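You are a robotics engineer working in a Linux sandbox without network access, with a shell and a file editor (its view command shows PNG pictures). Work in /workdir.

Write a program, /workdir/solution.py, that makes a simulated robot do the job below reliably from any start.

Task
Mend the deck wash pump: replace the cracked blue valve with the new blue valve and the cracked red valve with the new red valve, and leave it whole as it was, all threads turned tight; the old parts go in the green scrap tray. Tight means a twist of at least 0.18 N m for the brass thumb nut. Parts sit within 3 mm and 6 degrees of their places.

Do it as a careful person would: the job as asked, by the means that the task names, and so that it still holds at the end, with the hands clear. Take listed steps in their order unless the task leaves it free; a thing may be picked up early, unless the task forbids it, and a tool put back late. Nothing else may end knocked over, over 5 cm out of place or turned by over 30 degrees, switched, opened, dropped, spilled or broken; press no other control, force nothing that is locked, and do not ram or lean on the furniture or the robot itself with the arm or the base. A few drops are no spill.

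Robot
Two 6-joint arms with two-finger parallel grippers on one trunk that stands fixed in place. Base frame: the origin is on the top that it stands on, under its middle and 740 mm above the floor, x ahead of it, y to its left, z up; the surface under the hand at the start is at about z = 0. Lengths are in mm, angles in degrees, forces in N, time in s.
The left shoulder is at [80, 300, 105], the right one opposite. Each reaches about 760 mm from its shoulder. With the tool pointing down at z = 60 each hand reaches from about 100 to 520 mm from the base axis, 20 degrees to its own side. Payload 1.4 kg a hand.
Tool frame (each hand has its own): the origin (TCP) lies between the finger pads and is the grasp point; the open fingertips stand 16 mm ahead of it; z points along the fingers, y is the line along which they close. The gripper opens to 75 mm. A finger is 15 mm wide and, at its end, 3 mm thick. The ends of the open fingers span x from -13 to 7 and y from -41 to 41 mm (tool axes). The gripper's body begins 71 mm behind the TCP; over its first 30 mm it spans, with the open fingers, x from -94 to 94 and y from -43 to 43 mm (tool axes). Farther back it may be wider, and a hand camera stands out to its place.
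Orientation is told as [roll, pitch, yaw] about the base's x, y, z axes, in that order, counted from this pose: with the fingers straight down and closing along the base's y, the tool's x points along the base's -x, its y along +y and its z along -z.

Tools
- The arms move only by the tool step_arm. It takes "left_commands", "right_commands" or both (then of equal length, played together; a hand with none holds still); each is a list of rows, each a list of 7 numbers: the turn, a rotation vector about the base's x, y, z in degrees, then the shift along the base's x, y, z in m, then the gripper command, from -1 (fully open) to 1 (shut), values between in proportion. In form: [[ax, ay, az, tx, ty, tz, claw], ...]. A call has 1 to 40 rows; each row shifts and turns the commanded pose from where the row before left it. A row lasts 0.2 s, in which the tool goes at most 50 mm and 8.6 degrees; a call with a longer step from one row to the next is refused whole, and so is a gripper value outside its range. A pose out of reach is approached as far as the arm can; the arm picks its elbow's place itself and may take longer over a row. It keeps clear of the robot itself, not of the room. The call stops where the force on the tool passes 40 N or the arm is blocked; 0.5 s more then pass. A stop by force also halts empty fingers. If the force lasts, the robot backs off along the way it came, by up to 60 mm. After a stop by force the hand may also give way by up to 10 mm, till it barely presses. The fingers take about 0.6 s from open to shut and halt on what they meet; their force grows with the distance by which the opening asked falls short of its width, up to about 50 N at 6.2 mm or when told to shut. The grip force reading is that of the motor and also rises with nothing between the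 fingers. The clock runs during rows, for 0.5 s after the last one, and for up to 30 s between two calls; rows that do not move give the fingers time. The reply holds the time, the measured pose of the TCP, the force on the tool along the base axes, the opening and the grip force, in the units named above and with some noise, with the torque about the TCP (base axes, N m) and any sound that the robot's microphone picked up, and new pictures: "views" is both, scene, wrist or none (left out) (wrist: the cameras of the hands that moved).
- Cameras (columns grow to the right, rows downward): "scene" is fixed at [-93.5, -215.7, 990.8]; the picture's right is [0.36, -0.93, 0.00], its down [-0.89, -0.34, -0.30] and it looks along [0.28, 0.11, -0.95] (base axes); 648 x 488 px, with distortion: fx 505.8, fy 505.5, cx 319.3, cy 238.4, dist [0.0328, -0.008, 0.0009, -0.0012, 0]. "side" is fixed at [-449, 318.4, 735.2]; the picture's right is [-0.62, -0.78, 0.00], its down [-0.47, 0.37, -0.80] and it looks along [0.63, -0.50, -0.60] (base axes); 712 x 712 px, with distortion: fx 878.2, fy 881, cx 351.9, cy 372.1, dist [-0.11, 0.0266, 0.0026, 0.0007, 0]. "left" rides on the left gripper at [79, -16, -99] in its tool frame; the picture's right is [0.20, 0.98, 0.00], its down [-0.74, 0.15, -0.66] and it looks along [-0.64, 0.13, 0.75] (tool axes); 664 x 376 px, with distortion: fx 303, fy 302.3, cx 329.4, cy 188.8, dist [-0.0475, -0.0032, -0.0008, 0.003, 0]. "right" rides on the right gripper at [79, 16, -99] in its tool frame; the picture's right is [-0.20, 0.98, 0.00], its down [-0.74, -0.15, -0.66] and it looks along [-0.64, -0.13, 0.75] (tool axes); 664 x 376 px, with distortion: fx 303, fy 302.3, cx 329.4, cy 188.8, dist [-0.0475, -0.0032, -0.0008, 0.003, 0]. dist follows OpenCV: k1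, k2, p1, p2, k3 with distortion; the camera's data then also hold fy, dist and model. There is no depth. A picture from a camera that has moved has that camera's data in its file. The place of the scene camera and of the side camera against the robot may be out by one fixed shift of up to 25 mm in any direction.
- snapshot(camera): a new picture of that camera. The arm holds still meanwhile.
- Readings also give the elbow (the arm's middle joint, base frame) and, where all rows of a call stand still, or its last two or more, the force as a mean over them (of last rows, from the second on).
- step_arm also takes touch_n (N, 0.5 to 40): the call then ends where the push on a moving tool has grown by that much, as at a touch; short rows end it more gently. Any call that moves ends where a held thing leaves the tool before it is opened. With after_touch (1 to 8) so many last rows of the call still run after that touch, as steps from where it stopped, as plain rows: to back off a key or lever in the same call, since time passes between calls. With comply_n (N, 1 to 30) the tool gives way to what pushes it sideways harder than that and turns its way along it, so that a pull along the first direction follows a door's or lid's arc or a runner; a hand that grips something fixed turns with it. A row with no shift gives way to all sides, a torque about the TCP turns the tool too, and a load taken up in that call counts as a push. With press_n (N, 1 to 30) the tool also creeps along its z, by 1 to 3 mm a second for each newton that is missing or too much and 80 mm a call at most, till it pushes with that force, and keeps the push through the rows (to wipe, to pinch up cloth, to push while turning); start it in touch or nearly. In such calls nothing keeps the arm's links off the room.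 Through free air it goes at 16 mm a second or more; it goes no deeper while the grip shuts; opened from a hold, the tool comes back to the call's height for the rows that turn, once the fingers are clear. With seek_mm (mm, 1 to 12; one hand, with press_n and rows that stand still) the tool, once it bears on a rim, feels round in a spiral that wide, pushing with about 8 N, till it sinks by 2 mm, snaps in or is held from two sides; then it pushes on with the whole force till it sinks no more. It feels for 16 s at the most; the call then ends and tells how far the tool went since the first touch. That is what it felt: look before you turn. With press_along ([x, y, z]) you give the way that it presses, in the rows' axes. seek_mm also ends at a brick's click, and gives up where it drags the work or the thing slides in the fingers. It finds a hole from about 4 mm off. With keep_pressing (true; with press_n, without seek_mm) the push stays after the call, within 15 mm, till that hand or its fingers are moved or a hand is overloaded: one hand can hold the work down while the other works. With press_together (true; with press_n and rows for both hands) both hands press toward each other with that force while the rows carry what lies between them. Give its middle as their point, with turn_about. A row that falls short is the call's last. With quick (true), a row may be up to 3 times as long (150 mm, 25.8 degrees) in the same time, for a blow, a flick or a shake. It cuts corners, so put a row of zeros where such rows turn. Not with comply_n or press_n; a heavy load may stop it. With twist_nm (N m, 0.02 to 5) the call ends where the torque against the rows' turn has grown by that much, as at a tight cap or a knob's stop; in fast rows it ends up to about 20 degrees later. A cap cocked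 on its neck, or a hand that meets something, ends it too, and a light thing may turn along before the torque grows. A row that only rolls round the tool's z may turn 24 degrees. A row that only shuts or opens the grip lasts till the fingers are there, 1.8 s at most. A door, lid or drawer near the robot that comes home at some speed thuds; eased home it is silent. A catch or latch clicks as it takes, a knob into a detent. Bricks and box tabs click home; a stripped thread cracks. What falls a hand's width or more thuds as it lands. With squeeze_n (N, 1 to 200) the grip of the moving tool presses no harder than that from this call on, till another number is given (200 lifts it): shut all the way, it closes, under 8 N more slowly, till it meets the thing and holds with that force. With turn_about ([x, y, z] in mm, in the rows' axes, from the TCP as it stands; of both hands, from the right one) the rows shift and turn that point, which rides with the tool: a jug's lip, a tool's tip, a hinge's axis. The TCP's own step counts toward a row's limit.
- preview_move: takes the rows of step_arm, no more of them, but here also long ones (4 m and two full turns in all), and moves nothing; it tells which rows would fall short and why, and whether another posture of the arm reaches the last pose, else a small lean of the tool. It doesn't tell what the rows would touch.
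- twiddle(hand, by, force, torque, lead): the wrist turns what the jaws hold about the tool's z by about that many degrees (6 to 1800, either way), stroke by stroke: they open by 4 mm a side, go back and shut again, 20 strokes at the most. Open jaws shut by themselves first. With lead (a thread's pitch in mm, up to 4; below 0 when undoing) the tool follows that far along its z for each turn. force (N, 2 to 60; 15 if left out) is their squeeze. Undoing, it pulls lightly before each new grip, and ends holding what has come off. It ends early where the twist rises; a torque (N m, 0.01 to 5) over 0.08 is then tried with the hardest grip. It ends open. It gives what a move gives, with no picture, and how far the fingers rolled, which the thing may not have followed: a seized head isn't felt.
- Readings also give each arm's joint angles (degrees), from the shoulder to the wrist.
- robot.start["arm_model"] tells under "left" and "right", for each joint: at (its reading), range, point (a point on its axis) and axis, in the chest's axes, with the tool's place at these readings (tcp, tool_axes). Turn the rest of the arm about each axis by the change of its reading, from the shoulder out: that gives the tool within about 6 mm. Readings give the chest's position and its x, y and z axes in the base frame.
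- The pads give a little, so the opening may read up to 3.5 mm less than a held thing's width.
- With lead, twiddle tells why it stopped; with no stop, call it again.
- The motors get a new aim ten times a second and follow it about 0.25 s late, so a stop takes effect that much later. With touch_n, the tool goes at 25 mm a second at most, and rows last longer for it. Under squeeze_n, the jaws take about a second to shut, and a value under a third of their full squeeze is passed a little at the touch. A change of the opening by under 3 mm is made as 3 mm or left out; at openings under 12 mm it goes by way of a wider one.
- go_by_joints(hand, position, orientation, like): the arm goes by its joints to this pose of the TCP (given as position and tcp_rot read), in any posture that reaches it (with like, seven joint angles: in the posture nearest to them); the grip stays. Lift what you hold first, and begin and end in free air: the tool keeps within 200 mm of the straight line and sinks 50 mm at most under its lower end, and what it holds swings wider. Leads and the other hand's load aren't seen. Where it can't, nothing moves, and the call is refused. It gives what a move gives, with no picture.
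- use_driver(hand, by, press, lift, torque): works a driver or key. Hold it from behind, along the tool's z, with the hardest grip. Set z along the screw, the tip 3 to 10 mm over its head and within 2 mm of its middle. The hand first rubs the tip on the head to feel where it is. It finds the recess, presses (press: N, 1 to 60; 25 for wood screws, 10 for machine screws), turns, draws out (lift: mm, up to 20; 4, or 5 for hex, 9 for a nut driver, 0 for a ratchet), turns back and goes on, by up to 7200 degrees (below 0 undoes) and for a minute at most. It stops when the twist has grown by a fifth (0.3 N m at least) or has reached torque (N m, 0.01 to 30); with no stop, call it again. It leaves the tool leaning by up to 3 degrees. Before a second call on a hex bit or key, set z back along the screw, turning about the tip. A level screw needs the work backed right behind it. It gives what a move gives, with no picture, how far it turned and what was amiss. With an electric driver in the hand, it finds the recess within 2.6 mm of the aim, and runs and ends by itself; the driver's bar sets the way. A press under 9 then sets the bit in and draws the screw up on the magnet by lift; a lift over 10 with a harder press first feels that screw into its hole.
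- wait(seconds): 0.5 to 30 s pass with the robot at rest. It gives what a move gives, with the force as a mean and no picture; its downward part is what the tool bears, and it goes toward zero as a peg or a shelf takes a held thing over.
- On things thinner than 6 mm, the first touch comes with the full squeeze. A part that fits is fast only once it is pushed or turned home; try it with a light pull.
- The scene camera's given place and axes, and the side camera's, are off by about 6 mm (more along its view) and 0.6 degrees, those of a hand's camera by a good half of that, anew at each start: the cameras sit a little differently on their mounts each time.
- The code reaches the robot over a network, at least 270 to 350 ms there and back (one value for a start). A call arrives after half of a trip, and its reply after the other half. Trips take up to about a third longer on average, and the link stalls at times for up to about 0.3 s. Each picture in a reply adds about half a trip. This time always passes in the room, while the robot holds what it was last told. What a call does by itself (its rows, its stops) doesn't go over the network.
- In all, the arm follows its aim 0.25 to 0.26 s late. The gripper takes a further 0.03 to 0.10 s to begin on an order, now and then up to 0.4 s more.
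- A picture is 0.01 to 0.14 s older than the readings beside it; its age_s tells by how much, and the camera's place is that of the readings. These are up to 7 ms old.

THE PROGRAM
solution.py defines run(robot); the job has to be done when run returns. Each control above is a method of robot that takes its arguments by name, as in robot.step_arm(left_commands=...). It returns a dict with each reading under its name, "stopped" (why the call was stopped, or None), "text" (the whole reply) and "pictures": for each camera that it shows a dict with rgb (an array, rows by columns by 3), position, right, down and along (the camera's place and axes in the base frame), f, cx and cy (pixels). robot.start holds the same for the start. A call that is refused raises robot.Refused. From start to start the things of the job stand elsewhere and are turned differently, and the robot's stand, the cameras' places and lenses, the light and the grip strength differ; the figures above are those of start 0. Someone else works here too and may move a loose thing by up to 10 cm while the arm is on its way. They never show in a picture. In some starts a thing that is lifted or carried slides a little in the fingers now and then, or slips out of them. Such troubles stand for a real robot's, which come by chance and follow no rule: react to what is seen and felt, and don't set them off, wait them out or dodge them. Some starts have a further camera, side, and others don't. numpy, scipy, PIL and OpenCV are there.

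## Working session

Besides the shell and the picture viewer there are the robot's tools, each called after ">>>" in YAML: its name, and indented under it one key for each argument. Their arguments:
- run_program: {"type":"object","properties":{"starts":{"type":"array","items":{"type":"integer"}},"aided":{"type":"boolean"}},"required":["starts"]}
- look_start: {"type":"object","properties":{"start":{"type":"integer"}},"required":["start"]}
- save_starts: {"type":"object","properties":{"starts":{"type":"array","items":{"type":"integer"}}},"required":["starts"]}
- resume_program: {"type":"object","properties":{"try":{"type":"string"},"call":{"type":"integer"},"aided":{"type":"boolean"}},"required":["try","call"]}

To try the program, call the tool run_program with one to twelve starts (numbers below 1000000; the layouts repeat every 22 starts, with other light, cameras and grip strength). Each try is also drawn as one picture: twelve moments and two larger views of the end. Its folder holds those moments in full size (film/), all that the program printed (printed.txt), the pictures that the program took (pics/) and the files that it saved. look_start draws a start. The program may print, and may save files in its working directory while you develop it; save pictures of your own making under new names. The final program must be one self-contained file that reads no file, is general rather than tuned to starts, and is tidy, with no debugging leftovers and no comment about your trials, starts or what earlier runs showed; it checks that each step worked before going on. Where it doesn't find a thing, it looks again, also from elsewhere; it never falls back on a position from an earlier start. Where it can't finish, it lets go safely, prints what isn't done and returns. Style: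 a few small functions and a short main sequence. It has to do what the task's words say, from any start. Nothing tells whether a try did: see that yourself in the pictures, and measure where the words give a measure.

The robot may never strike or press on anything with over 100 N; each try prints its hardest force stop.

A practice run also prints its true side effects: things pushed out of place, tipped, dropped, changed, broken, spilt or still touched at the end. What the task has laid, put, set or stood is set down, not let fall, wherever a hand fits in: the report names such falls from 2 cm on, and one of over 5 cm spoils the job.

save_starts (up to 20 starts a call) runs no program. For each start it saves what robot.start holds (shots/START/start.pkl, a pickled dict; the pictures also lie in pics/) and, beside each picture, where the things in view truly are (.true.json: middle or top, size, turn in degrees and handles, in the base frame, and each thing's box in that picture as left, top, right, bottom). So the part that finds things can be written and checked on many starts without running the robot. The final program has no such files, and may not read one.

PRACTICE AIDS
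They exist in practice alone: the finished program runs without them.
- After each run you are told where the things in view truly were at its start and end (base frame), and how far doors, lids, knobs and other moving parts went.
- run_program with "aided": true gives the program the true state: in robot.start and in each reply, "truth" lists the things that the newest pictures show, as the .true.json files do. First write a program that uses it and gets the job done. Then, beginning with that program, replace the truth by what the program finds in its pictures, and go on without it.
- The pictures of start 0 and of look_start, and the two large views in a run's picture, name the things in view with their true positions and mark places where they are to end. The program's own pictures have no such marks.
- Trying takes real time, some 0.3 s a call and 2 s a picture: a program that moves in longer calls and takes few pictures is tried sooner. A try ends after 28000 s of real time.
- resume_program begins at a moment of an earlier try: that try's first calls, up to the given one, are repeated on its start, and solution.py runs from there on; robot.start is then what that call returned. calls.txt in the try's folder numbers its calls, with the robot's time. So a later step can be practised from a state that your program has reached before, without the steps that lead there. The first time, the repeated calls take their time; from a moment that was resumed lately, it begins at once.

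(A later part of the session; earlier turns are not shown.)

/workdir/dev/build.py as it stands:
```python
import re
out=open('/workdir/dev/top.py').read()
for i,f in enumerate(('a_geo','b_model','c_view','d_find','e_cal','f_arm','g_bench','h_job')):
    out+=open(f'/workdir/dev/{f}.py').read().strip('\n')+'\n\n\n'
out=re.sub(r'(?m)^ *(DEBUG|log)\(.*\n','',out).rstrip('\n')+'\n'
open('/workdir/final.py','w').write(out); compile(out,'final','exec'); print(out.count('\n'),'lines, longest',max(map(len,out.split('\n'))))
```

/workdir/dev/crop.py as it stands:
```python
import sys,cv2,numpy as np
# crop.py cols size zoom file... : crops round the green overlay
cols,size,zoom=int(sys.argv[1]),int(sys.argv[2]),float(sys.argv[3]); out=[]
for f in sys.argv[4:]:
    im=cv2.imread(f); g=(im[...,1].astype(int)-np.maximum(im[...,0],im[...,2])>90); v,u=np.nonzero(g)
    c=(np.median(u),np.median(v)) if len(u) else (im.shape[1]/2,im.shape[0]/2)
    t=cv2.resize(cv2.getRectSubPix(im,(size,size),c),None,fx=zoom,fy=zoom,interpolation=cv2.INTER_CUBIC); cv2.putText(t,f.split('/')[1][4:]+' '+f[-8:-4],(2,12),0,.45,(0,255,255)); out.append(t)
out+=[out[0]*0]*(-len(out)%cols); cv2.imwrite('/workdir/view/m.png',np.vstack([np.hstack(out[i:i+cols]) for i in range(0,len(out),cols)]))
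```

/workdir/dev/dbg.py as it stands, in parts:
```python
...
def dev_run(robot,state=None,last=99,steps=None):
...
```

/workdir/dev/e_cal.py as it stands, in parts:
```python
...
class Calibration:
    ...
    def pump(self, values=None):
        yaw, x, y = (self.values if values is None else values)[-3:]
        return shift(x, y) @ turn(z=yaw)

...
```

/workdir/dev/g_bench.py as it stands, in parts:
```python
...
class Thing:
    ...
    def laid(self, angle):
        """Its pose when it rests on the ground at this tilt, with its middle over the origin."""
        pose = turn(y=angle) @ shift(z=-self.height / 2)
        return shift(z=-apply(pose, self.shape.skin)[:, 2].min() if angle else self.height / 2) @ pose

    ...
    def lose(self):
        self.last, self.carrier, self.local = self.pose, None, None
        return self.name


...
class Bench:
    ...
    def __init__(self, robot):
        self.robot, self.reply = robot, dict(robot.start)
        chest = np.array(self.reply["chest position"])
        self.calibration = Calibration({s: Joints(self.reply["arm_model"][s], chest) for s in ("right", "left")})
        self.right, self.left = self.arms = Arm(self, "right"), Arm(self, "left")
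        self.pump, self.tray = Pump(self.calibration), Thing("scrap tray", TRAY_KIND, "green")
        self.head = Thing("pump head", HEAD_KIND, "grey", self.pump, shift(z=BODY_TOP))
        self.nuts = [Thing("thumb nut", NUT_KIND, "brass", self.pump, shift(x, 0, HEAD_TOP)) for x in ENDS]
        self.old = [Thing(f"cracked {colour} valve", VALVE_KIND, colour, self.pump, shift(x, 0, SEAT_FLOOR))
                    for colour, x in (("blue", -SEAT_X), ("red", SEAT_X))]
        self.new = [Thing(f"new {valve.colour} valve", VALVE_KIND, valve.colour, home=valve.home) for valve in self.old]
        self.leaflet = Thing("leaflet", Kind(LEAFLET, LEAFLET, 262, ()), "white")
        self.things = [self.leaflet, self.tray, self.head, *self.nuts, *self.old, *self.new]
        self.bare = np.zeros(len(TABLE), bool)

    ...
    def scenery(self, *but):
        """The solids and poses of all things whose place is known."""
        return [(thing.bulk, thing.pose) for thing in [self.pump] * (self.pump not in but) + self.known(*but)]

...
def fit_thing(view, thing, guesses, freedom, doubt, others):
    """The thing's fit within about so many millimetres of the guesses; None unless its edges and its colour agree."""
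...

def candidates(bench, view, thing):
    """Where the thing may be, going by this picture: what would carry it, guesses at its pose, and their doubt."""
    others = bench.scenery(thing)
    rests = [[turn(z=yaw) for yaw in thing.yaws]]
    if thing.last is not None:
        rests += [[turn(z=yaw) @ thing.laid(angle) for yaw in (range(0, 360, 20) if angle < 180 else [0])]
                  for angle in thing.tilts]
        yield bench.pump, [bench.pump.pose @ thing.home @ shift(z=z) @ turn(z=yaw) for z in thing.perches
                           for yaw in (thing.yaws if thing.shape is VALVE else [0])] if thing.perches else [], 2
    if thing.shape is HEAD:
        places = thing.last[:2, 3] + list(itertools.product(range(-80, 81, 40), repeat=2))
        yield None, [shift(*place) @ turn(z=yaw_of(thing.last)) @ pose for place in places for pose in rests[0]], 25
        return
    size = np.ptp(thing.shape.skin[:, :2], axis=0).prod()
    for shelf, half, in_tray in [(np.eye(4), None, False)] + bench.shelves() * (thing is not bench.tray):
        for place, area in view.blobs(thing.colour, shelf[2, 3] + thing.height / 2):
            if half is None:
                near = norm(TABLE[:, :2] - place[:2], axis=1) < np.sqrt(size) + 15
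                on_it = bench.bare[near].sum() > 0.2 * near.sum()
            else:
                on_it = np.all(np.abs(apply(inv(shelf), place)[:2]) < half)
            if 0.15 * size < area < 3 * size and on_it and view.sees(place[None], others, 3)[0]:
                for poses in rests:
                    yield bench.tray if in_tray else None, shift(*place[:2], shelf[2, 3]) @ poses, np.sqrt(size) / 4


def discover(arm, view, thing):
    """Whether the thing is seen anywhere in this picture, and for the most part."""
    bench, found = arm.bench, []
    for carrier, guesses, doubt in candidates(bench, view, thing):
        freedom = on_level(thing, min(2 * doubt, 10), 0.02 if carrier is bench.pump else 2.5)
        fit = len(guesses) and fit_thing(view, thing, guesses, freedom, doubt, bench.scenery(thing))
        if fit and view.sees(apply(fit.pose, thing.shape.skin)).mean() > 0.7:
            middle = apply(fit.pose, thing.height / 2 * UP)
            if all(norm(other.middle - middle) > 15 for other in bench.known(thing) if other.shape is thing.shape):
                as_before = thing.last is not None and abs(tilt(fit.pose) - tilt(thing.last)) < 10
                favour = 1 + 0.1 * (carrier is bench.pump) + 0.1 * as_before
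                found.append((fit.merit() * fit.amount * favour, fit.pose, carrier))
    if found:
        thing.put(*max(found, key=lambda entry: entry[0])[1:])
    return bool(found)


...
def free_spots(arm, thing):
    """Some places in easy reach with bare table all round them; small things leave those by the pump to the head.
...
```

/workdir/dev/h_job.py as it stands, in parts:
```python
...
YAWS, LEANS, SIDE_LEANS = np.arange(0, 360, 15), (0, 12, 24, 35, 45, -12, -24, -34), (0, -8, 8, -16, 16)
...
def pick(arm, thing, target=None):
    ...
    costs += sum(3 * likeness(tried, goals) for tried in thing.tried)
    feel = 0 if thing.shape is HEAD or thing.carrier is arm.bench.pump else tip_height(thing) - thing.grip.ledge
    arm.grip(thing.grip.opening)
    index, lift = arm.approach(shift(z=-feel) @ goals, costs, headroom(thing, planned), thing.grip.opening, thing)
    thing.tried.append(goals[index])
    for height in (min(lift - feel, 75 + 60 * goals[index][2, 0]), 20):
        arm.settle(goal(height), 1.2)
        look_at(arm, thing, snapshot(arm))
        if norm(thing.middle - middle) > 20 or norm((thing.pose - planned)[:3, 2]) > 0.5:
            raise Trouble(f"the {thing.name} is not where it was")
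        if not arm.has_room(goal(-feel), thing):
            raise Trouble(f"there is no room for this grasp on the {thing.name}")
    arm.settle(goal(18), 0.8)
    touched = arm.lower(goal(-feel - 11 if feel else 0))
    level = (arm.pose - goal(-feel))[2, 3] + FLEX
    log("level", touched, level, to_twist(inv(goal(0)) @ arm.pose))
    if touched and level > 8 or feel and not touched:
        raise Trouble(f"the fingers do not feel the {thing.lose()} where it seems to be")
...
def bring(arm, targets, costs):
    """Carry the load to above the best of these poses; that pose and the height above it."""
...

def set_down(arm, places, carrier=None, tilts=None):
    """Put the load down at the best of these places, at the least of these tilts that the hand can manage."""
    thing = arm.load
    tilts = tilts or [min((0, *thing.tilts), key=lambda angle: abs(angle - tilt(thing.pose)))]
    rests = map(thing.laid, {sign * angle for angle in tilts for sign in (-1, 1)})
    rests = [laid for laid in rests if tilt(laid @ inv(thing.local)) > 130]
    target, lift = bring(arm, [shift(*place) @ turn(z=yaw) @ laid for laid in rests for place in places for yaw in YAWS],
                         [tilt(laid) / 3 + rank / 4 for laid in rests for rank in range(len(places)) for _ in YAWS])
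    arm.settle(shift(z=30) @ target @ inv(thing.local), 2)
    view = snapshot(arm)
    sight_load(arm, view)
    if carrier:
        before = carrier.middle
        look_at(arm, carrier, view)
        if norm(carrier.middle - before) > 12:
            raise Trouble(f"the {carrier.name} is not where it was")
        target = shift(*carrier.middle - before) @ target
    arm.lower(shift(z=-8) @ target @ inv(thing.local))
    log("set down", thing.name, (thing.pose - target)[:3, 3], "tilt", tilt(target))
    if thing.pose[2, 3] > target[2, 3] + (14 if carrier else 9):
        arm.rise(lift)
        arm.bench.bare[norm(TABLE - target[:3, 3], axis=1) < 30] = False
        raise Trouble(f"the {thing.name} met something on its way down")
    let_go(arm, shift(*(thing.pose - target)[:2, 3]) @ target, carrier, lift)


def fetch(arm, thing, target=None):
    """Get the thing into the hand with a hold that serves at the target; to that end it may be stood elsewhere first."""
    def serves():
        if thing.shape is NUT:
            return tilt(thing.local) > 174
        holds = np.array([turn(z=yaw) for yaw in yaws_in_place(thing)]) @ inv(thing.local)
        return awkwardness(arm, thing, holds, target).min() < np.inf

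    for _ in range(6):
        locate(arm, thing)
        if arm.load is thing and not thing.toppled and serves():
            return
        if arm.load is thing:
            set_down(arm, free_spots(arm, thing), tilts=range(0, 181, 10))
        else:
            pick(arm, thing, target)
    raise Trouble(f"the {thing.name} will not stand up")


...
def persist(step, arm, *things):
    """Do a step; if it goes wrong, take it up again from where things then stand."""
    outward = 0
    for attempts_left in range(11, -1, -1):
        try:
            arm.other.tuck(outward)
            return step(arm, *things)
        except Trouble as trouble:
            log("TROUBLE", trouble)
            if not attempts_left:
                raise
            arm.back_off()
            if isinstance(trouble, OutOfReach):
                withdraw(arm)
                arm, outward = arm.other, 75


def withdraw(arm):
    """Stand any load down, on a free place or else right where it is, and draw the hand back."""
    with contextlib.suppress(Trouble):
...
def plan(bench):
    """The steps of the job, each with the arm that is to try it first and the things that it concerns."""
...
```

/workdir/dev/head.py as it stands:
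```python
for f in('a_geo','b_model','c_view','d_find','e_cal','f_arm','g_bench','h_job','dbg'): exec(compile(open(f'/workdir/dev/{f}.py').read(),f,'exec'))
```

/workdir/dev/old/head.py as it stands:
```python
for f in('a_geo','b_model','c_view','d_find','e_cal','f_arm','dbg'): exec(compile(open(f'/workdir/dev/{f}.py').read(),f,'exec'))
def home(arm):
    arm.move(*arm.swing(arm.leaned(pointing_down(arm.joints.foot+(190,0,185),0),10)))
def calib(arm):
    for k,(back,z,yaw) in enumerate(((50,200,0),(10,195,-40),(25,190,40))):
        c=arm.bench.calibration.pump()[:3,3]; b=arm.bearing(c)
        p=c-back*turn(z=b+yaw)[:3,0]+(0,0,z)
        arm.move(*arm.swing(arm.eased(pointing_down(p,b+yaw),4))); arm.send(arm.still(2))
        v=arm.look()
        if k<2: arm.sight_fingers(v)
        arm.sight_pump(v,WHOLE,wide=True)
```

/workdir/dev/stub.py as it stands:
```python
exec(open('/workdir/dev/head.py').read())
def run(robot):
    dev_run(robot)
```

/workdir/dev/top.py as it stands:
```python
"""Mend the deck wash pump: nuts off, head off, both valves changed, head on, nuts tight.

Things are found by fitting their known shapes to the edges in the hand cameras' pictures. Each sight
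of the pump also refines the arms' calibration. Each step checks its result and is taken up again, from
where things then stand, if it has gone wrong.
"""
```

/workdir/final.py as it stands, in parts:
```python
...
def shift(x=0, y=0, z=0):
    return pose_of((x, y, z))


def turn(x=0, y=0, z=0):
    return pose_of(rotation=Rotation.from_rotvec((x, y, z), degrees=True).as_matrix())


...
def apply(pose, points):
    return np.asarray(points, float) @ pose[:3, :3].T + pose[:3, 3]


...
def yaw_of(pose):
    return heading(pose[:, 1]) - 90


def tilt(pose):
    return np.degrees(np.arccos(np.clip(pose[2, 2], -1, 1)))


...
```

```bash
cd /workdir; f=runs/036_start142/out.txt; n=$(grep -n 'has left' $f | head -1 | cut -d: -f1); sed -n "$((n-2)),\$p" $f | grep -vE "^  #|bare" | sed -e 's/thumb nut/nut/; s/ d \[[^]]*\]//' | awk '/^\[d/{ if ($6=="col" && $7<0.4) next } {print}' | cut -c1-120 | head -90
```

```text
TROUBLE the nut has left the fingers
[d037 #139] nut 0.34 13 col 0.82 t0 true [191.0, 98.0, 14.0] y80 t143 err [ 1.6 -5.2 -7.8]
[d038 #139] nut 0.49 19 col 0.88 t45 true [191.0, 98.0, 14.0] y80 t143 err [-2.  -5.2 -4. ]
[d039 #139] nut 0.23 9 col 0.85 t90 true [191.0, 98.0, 14.0] y80 t143 err [-0.9 -5.1 -0.7]
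[d040 #139] nut 0.23 13 col 0.74 t180 true [191.0, 98.0, 14.0] y80 t143 err [ 0.8 -4.7 -7. ]
TROUBLE the nut is not where it was
[d046 #154] nut 0.31 12 col 0.82 t0 true [191.0, 98.0, 14.0] y79 t144 err [ 1.8 -5.3 -7.8]
[d047 #154] nut 0.42 16 col 0.89 t45 true [191.0, 98.0, 14.0] y79 t144 err [-1.1 -4.2 -5. ]
[d048 #154] nut 0.26 10 col 0.80 t90 true [191.0, 98.0, 14.0] y79 t144 err [ 2.1 -4.9 -0.6]
[d049 #154] nut 0.31 17 col 0.87 t180 true [191.0, 98.0, 14.0] y79 t144 err [ 1.5 -8.8 -7.3]
[d051 #161] nut 0.23 15 col 0.85 t0 true [191.0, 98.0, 14.0] y79 t144 err [-1.  -2.6 -6.3]
[d052 #161] nut 0.29 20 col 0.83 t45 true [191.0, 98.0, 14.0] y79 t144 err [-1.9 -5.4 -2.7]
[d053 #161] nut 0.20 15 col 0.64 t90 true [191.0, 98.0, 14.0] y79 t144 err [-5.5  1.  -2.2]
[d054 #161] nut 0.23 22 col 0.82 t180 true [191.0, 98.0, 14.0] y79 t144 err [-0.2 -2.  -6.5]
[d056 #165] nut 0.22 15 col 0.86 t0 true [191.0, 98.0, 14.0] y79 t144 err [-1.3 -2.9 -6.2]
[d057 #165] nut 0.28 20 col 0.81 t45 true [191.0, 98.0, 14.0] y79 t144 err [-2.3 -5.7 -2.9]
[d058 #165] nut 0.20 16 col 0.66 t90 true [191.0, 98.0, 14.0] y79 t144 err [-0.8 -1.9 -0.5]
[d059 #165] nut 0.26 25 col 0.83 t180 true [191.0, 98.0, 14.0] y79 t144 err [-0.3 -2.1 -6.9]
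TROUBLE the nut is not where it was
TROUBLE the nut is not where it was
[d065 #182] nut 0.33 13 col 0.81 t0 true [191.0, 98.0, 14.0] y78 t145 err [ 1.9 -4.9 -7.8]
[d066 #182] nut 0.43 17 col 0.89 t45 true [191.0, 98.0, 14.0] y78 t145 err [-1.  -3.8 -4.9]
[d067 #182] nut 0.27 11 col 0.80 t90 true [191.0, 98.0, 14.0] y78 t145 err [ 2.3 -4.5 -0.5]
[d068 #182] nut 0.32 18 col 0.88 t180 true [191.0, 98.0, 14.0] y78 t145 err [ 1.6 -8.4 -7.2]
[d070 #187] nut 0.35 15 col 0.76 t0 true [191.0, 98.0, 14.0] y78 t145 err [-2.1 -1.7 -6.1]
[d071 #187] nut 0.25 15 col 0.76 t45 true [191.0, 98.0, 14.0] y78 t145 err [-2.9 -0.1 -3.3]
[d072 #187] nut 0.25 13 col 0.64 t90 true [191.0, 98.0, 14.0] y78 t145 err [-6.   0.7 -0.6]
[d073 #187] nut 0.28 18 col 0.74 t180 true [191.0, 98.0, 14.0] y78 t145 err [-2.6 -1.2 -5.3]
TROUBLE the nut is not where it was
[d075 #195] nut 0.28 11 col 0.66 t0 true [191.0, 98.0, 14.0] y78 t145 err [-0.  -1.7 -5.4]
[d076 #195] nut 0.28 13 col 0.67 t45 true [191.0, 98.0, 14.0] y78 t145 err [-0.7 -2.7 -3.7]
[d077 #195] nut 0.38 25 col 0.64 t90 true [191.0, 98.0, 14.0] y78 t145 err [ 4.8  5.7 -0.1]
[d078 #195] nut 0.19 11 col 0.62 t180 true [191.0, 98.0, 14.0] y78 t145 err [ 0.3 -1.5 -6.1]
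TROUBLE the nut is not where it was
[d080 #202] nut 0.21 9 col 0.70 t0 true [191.0, 98.0, 14.0] y78 t145 err [-2.  -2.4 -7.5]
[d081 #202] nut 0.31 14 col 0.71 t45 true [191.0, 98.0, 14.0] y78 t145 err [-4.8 -2.6 -3.9]
[d082 #202] nut 0.45 31 col 0.65 t90 true [191.0, 98.0, 14.0] y78 t145 err [-7.6  0.2 -1.3]
[d083 #202] nut 0.19 11 col 0.73 t180 true [191.0, 98.0, 14.0] y78 t145 err [-1.3 -1.1 -5.9]
TROUBLE the nut is not where it was
TROUBLE the left hand finds no way in for the nut
TROUBLE the right hand finds no way in for the nut
TROUBLE the left hand finds no way in for the nut
TROUBLE the right hand finds no way in for the nut
TROUBLE the left hand finds no way in for the nut
Traceback (most recent call last):
  File "dbg", line 46, in dev_run
  File "h_job", line 445, in persist
  File "h_job", line 377, in park
  File "h_job", line 66, in pick
  File "f_arm", line 279, in approach
<run_path>.OutOfReach: the left hand finds no way in for the nut
```

```bash
cd /workdir; python dev/crop.py 3 300 1.1 runs/036_start142/dbg/d0{38,47,52,70,77,82}.jpg
```

```text
(no output)
```

View /workdir/view/m.png

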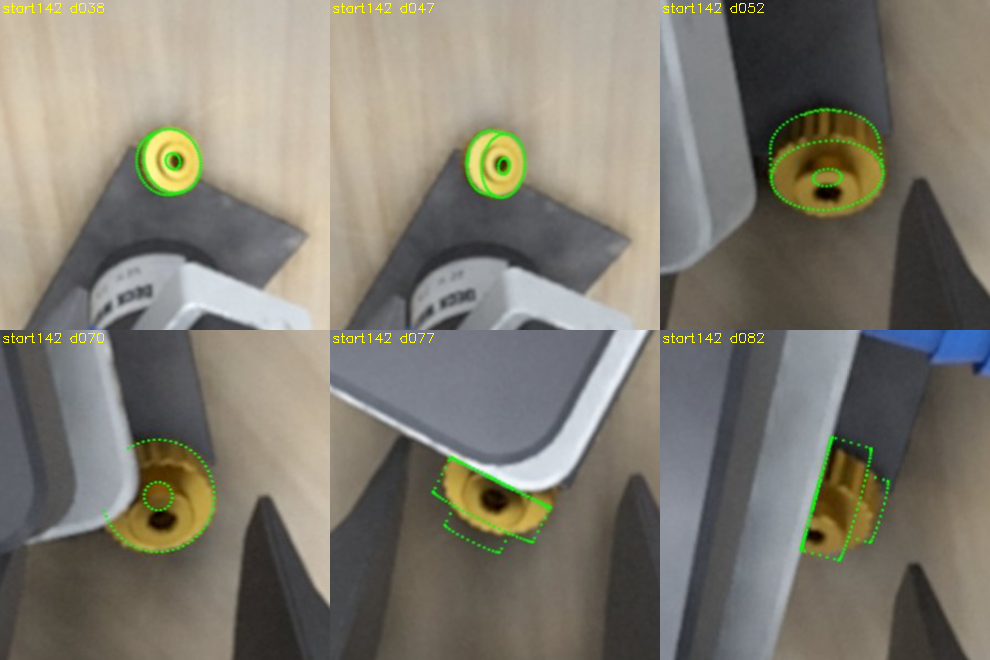

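```bash
cd /workdir; cat > /tmp/p.py <<'EOF'
import sys; sys.path.insert(0,'dev'); from sub import sub
sub('dev/g_bench.py',
('''    others = bench.scenery(thing)
    rests = [[turn(z=yaw) for yaw in thing.yaws]]
    if thing.last is not None:
        rests += [[turn(z=yaw) @ thing.laid(angle) for yaw in (range(0, 360, 20) if angle < 180 else [0])]
                  for angle in thing.tilts]
        yield bench.pump, [bench.pump.pose @ thing.home @ shift(z=z) @ turn(z=yaw) for z in thing.perches
                           for yaw in (thing.yaws if thing.shape is VALVE else [0])] if thing.perches else [], 2
    if thing.shape is HEAD:
        places = thing.last[:2, 3] + list(itertools.product(range(-80, 81, 40), repeat=2))
        yield None, [shift(*place) @ turn(z=yaw_of(thing.last)) @ pose for place in places for pose in rests[0]], 25
        return
''','''    others = bench.scenery(thing)
    if thing.last is not None and thing.perches:
        yield bench.pump, [bench.pump.pose @ thing.home @ shift(z=z) @ turn(z=yaw) for z in thing.perches
                           for yaw in (thing.yaws if thing.shape is VALVE else [0])], 2
    if thing.shape is HEAD:
        places = thing.last[:2, 3] + list(itertools.product(range(-80, 81, 40), repeat=2))
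        yield None, [shift(*place) @ turn(z=yaw_of(thing.last) + yaw) for place in places for yaw in thing.yaws], 25
        return
'''),
('''                for poses in rests:
                    yield bench.tray if in_tray else None, shift(*place[:2], shelf[2, 3]) @ poses, np.sqrt(size) / 4
''','''                for poses in rests(thing, shift(*place[:2], shelf[2, 3]), others):
                    yield bench.tray if in_tray else None, poses, np.sqrt(size) / 4
'''),
('''def candidates(bench, view, thing):''','''def rests(thing, spot, others):
    """Guesses at how the thing rests on this spot, a list for each tilt; once lost, it may lie or lean on something."""
    yield [spot @ turn(z=yaw) for yaw in thing.yaws]
    if thing.last is not None and thing.tilts:
        gaps = [np.min(shape.gaps(apply(inv(pose) @ spot, [[(0, 0, 4)]]))) for shape, pose in others]
        for angle in thing.tilts + (30, 150) * bool(spot[2, 3] < 50 and min(gaps) < 14):
            yield [spot @ turn(z=yaw) @ thing.laid(angle) for yaw in (range(0, 360, 20) if angle < 180 else [0])]


def candidates(bench, view, thing):'''),
('''        fit = len(guesses) and fit_thing(view, thing, guesses, freedom, doubt, bench.scenery(thing))''',
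'''        fit = fit_thing(view, thing, guesses, freedom, doubt, bench.scenery(thing))'''))
sub('dev/h_job.py',
('''        if norm(thing.middle - middle) > 20 or norm((thing.pose - planned)[:3, 2]) > 0.5:
''','''        turned = norm((thing.pose - planned)[:3, 2]) > 0.5 and len(thing.tried) < 4
        if turned or norm(thing.middle - middle) > 20:
'''),
('''def set_down(arm, places, carrier=None, tilts=None):
    """Put the load down at the best of these places, at the least of these tilts that the hand can manage."""
    thing = arm.load
    tilts = tilts or [min((0, *thing.tilts), key=lambda angle: abs(angle - tilt(thing.pose)))]
    rests = map(thing.laid, {sign * angle for angle in tilts for sign in (-1, 1)})
    rests = [laid for laid in rests if tilt(laid @ inv(thing.local)) > 130]
    target, lift = bring(arm, [shift(*place) @ turn(z=yaw) @ laid for laid in rests for place in places for yaw in YAWS],
                         [tilt(laid) / 3 + rank / 4 for laid in rests for rank in range(len(places)) for _ in YAWS])
''','''def set_down(arm, places, carrier=None, righting=False):
    """Put the load down at the best of these places, in a way that it can rest in or else as upright as may be."""
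    def manageable(tilts):
        ways = map(thing.laid, {sign * angle for angle in tilts for sign in (-1, 1)})
        return [laid for laid in ways if tilt(laid @ inv(thing.local)) > 130]

    thing = arm.load
    ways = not righting and manageable((0, *thing.tilts)) or manageable(range(0, 181, 10))
    target, lift = bring(arm, [shift(*place) @ turn(z=yaw) @ laid for laid in ways for place in places for yaw in YAWS],
                         [tilt(laid) / 3 + rank / 4 for laid in ways for rank in range(len(places)) for _ in YAWS])
'''),
('set_down(arm, free_spots(arm, thing), tilts=range(0, 181, 10))','set_down(arm, free_spots(arm, thing), righting=thing.toppled)'),
('for attempts_left in range(11, -1, -1):','for attempts_left in range(17, -1, -1):'),
('''                withdraw(arm)
                arm, outward = arm.other, 75
''','''                withdraw(arm)
                arm, outward = arm.other, 75
                for thing in things:
                    if thing.carrier is None and thing.pose is not None:
                        thing.lose()
'''))
EOF
python /tmp/p.py; grep -n -A3 'has left' runs/036_start142/out.txt | cut -c1-130 | head; grep -B3 'has left' runs/036_start142/out.txt | cut -c1-130 | head -4; grep KEEP runs/036_start142/out.txt | tail -1
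```

```text
132:TROUBLE the thumb nut has left the fingers
133-  #131 step l 1  t325.9 p[189.7, 112.0, 202.9] F[-0.3, -1.3, 0.0] Mz 0.02 w42.5 
134-  #132 step l 1  t327.2 p[189.6, 112.0, 202.9] F[0.0, 0.5, 0.0] Mz -0.01 w75.1 
135-  #135 step l 6  t330.6 p[282.6, 121.3, 203.5] F[-1.3, 0.2, -0.9] Mz 0.02 w75.1 
[d032 #127] thumb nut 0.15 8 col 0.59 t1 d [ 0.65 -0.05  0.48] true [211.0, 63.0, 158.0] y54 t2 err [-0.7 -1.1 -8.2]
  #129 step l 18  t322.7 p[189.9, 112.1, 202.7] F[-0.2, -0.5, -0.2] Mz -0.01 w0.0 heard: thud | stopped in row 6 (left hand): the 
  #130 wait r 0 {'seconds': 1} t324.6 p[227.8, -300.0, 195.1] F[-1.5, -0.2, -0.7] Mz -0.03 w42.5 
TROUBLE the thumb nut has left the fingers
KEEP 3 at call 88 t 210.2 real 370 cpu 25
```

```bash
cd /workdir; cat > solution.py <<'EOF'
exec(open('/workdir/dev/head.py').read())
_restore=restore
def restore(p,r):
    b,k=_restore(p,r); b.nuts[0].lose(); b.left.opening=42; b.left.goal=b.left.told; b.right.goal=b.right.told; b.right.opening=42; return b,k
def run(robot):
    dev_run(robot,state='/workdir/runs/036_start142/state3.pkl',last=5,steps=lambda b: plan(b)[:4]+[(take,b.left,b.nuts[0])])
EOF
```

```text
(no output)
```

>>> resume_program:
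  try: "036_start142"
  call: 131
  aided: true

```text
start 142: the program ran to its end; ended at 842 s after 239 calls; force stops 0; side effects: pump nut0 is still touched; picture: runs/037_start142/film.png
truly, at the start (base frame, mm): deck wash pump middle [176.0, 17.0, 65.0], turned -123.0 degrees; new blue valve middle [-5.0, -163.0, 13.0], turned -90.0 degrees; new red valve middle [69.0, -124.0, 13.0], turned -57.0 degrees; black pump head middle [178.0, 15.0, 120.0], turned -123.0 degrees; brass thumb nut middle [210.0, 64.0, 130.0], turned -123.0 degrees; brass thumb nut middle [146.0, -33.0, 130.0], turned -123.0 degrees; green scrap tray top [254.0, -235.0, 4.0], turned 93.0 degrees; green scrap tray middle [254.0, -235.0, 13.0], turned -87.0 degrees; pump leaflet middle [454.0, -143.0, 133.0], turned -100.0 degrees; brown plug middle [342.0, -523.0, 7.0], turned 0.0 degrees; purple plug middle [256.0, -523.0, 7.0], turned 0.0 degrees; orange plug middle [299.0, -547.0, 7.0], turned 0.0 degrees; grey plug middle [213.0, -547.0, 7.0], turned 0.0 degrees
truly, at the end (base frame, mm): deck wash pump middle [176.0, 16.0, 65.0], turned -123.0 degrees; new blue valve middle [-5.0, -163.0, 13.0], turned -90.0 degrees; new red valve middle [69.0, -124.0, 13.0], turned -57.0 degrees; black pump head middle [178.0, 15.0, 120.0], turned -124.0 degrees; brass thumb nut middle [346.0, 300.0, 108.0], turned 127.0 degrees; brass thumb nut middle [232.0, -119.0, 8.0], turned -97.0 degrees; green scrap tray top [254.0, -235.0, 4.0], turned 93.0 degrees; green scrap tray middle [254.0, -235.0, 13.0], turned -87.0 degrees; purple plug middle [256.0, -523.0, 7.0], turned 0.0 degrees; pump leaflet middle [454.0, -143.0, 133.0], turned -100.0 degrees; grey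 plug middle [213.0, -547.0, 7.0], turned 0.0 degrees; brown plug middle [342.0, -523.0, 7.0], turned 0.0 degrees; orange plug middle [299.0, -547.0, 7.0], turned 0.0 degrees
done
```

```bash
cd /workdir; cat > dev/brief.sh <<'EOF'
#!/bin/bash
# brief.sh RUN : best fit per picture and the program's own notes
python - "$1" <<'PY'
import sys,re
best=None
def flush():
    global best
    if best: print(best[1])
    best=None
for l in open(f'/workdir/runs/{sys.argv[1]}/out.txt'):
    l=l.rstrip()
    m=re.match(r'\[(d\d+) #(\d+)\] (.*?) ([\d.]+) (\d+) col ([\d.]+) t(\d+) d \[.*?\](.*)',l)
    if m:
        s=float(m[4])*float(m[5])**2*float(m[6])
        if best and best[2]!=m[2]: flush()
        if float(m[6])>.4 and (not best or s>best[0]): best=(s,f'{m[1]} #{m[2]} {m[3][-5:]} {m[4]} {m[5]} t{m[7]}{m[8]}'[:105],m[2])
    elif not l.startswith(('  #','[d','KEEP','line up','in hand')): flush(); print(l[:105])
flush()
PY
EOF
bash dev/brief.sh 037_start142 | head -70
```

```text
STEP 3 park thumb nut
d008 #5 b nut 0.53 30 t150 true [191.0, 98.0, 14.0] y80 t143 err [ 0.2  2.5 -1.5]
TROUBLE the thumb nut is not where it was
d019 #20 b nut 0.55 32 t150 true [191.0, 98.0, 14.0] y80 t143 err [ 0.2  0.7 -1.9]
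TROUBLE the thumb nut is not where it was
d030 #35 b nut 0.55 32 t150 true [191.0, 98.0, 14.0] y79 t144 err [ 0.5  0.6 -1.8]
d037 #40 b nut 0.38 31 t150 true [191.0, 98.0, 14.0] y79 t144 err [-1.2  0.2 -2.3]
d044 #43 b nut 0.36 32 t150 true [191.0, 98.0, 14.0] y79 t144 err [-1.5  0.1 -1.6]
level True 3.919002758084197 [-0.34  0.34 -0.32  0.54  0.13  0.45]
d045 #48 b nut 0.25 25 t150 true [191.0, 98.0, 14.0] y79 t144 err [-0.1  0.9  2.4]
grasp miss [ 0.06  0.13 -0.3   1.24 -0.46 -0.6 ] lean [-34.   7.] lift 30
d047 #52 b nut 0.21 18 t149 true [192.0, 98.0, 40.0] y80 t145 err [-1.   0.5 -1.6]
d049 #56 b nut 0.25 25 t180 true [358.0, 250.0, 40.0] y6 t173 err [-1.5  0.6  0.9]
set down thumb nut [-0.48  0.46  1.56] tilt 180.0
d056 #60 b nut 0.42 44 t180 true [362.0, 250.0, 8.0] y7 t180 err [-1.9  1.  -1. ]
STEP 4 take thumb nut
d061 #67 b nut 0.31 29 t180 true [362.0, 250.0, 8.0] y7 t180 err [-1.6  1.3  0. ]
d063 #71 b nut 0.36 28 t0 true [362.0, 250.0, 8.0] y7 t180 err [-2.2  1.  -5.6]
level True -0.2266863541896793 [-0.06  0.04 -0.18  3.23  1.24  2.75]
d067 #77 b nut 0.32 28 t180 true [362.0, 250.0, 8.0] y7 t180 err [-2.5  0.2 -0.3]
grasp miss [ 0.19  0.04  0.17  0.09 -0.5   0.18] lean [45. -0.] lift 135
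d068 #81 b nut 0.36 28 t180 true [359.0, 250.0, 139.0] y7 t180 err [-1.2 -0.4  0.6]
d072 #85 b nut 0.35 27 t100 true [360.0, 252.0, 43.0] y-68 t100 err [-0.2 -0.5 -1.7]
set down thumb nut [3.07 4.23 1.34] tilt 100.0
d077 #89 b nut 0.46 27 t90 true [364.0, 253.0, 13.0] y-44 t90 err [-0.5 -0.3 -0.7]
d082 #95 b nut 0.36 28 t90 true [364.0, 253.0, 13.0] y-44 t90 err [-2.8  0.1 -1.1]
d087 #99 b nut 0.26 21 t90 true [364.0, 253.0, 13.0] y-44 t90 err [-2.9  0.7 -0.3]
level True 2.0495163652503816 [ 0.44  0.16 -0.04 -0.51 -0.21  2.44]
d089 #105 b nut 0.31 29 t90 true [364.0, 253.0, 13.0] y-44 t90 err [-3.1 -1.1  1.9]
grasp miss [-0.03 -0.14  0.32 -0.67  0.35 -0.61] lean [-24.  -0.] lift 30
d091 #109 b nut 0.30 23 t90 true [364.0, 254.0, 38.0] y-44 t90 err [-2.1 -0.9 -1.5]
TROUBLE the thumb nut has left the fingers
d097 #119 b nut 0.46 13 t90 true [276.0, 295.0, 13.0] y-44 t90 err [0.8 1.4 0.5]
d102 #125 b nut 0.41 33 t90 true [276.0, 295.0, 13.0] y-44 t90 err [2.  1.6 2.5]
d107 #128 b nut 0.40 32 t90 true [276.0, 295.0, 13.0] y-44 t90 err [2.3 1.8 2.3]
level True 1.0842690385095857 [-0.23 -0.03  0.6   2.71  0.52  2.1 ]
d109 #135 b nut 0.42 32 t90 true [276.0, 295.0, 13.0] y-44 t90 err [0.9 0.2 2.9]
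grasp miss [ 0.17 -0.05 -0.35 -1.52 -0.47 -0.55] lean [45. -0.] lift 135
d110 #139 b nut 0.57 33 t90 true [275.0, 294.0, 144.0] y-44 t90 err [2.6 0.4 1.9]
TROUBLE the thumb nut has left the fingers
d118 #149 b nut 0.54 17 t180 true [298.0, 207.0, 8.0] y-158 t180 err [-0.6  2.  -1.5]
d128 #158 b nut 0.43 10 t180 true [298.0, 207.0, 8.0] y-158 t180 err [-0.5  3.4 -0.8]
d136 #164 b nut 0.60 38 t180 true [298.0, 207.0, 8.0] y-158 t180 err [ 0.9  2.7 -2. ]
d141 #171 b nut 0.41 39 t180 true [298.0, 207.0, 8.0] y-158 t180 err [-3.5  3.5  2.5]
d146 #175 b nut 0.41 38 t180 true [298.0, 207.0, 8.0] y-158 t180 err [-3.1  3.   1.8]
level True -0.9925270390596364 [ 0.1  -0.16  0.01  3.18  0.21  3.88]
d147 #182 b nut 0.34 30 t180 true [298.0, 207.0, 8.0] y-158 t180 err [-2.9  1.8  1. ]
grasp miss [-0.16  0.22 -0.09 -0.57  0.35 -0.84] lean [45. -0.] lift 135
d148 #186 b nut 0.33 25 t180 true [298.0, 207.0, 140.0] y-153 t180 err [-2.3  2.9  1.8]
d153 #190 b nut 0.38 28 t100 true [339.0, 301.0, 41.0] y147 t100 err [ 0.9 -0.1 -3.3]
set down thumb nut [2.18 3.97 4.04] tilt 100.0
d157 #194 b nut 0.44 25 t90 true [346.0, 300.0, 13.0] y150 t90 err [ 0.1  0.2 -1.9]
d162 #200 b nut 0.36 24 t90 true [346.0, 300.0, 13.0] y150 t90 err [-2.3  0.6 -0.4]
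d166 #204 b nut 0.27 19 t45 true [346.0, 300.0, 13.0] y150 t90 err [-1.6  2.2 -2. ]
level True 2.3289182519740272 [ 0.    0.21 -0.04  0.11 -0.09  2.23]
d169 #209 b nut 0.29 30 t90 true [346.0, 300.0, 13.0] y150 t90 err [-1.8 -0.1  1.1]
grasp miss [ 0.28 -0.09  0.04 -0.13  0.49 -0.64] lean [-12.  -0.] lift 75
d171 #213 b nut 0.23 18 t90 true [346.0, 300.0, 83.0] y148 t90 err [-0.7 -0.  -2. ]
d174 #217 b nut 0.25 21 t30 true [341.0, 300.0, 41.0] y124 t29 err [-1.3 -0.1 -0.6]
set down thumb nut [ 9.98  0.3  -0.11] tilt 29.999999999999993
d177 #221 b nut 0.31 26 t0 true [346.0, 300.0, 8.0] y127 t0 err [-0.6  0.7  0.1]
d182 #228 b nut 0.49 29 t0 true [346.0, 300.0, 8.0] y127 t0 err [-1.   0.1 -1.8]
d187 #231 b nut 0.41 29 t0 true [346.0, 300.0, 8.0] y127 t0 err [-0.4  0.1 -2.4]
level True 2.176990740644019 [ 0.02 -0.32  0.04 -0.23 -0.1   1.82]
d191 #236 b nut 0.39 31 t0 true [346.0, 300.0, 8.0] y127 t0 err [-1.4  0.2 -0.6]
grasp miss [ 0.01  0.37  0.04  0.22 -0.03  0.25] lean [-0. -0.] lift 105
```

```bash
cd /workdir; cp dev/stub.py solution.py; python dev/build.py
```

```text
1737 lines, longest 128
```

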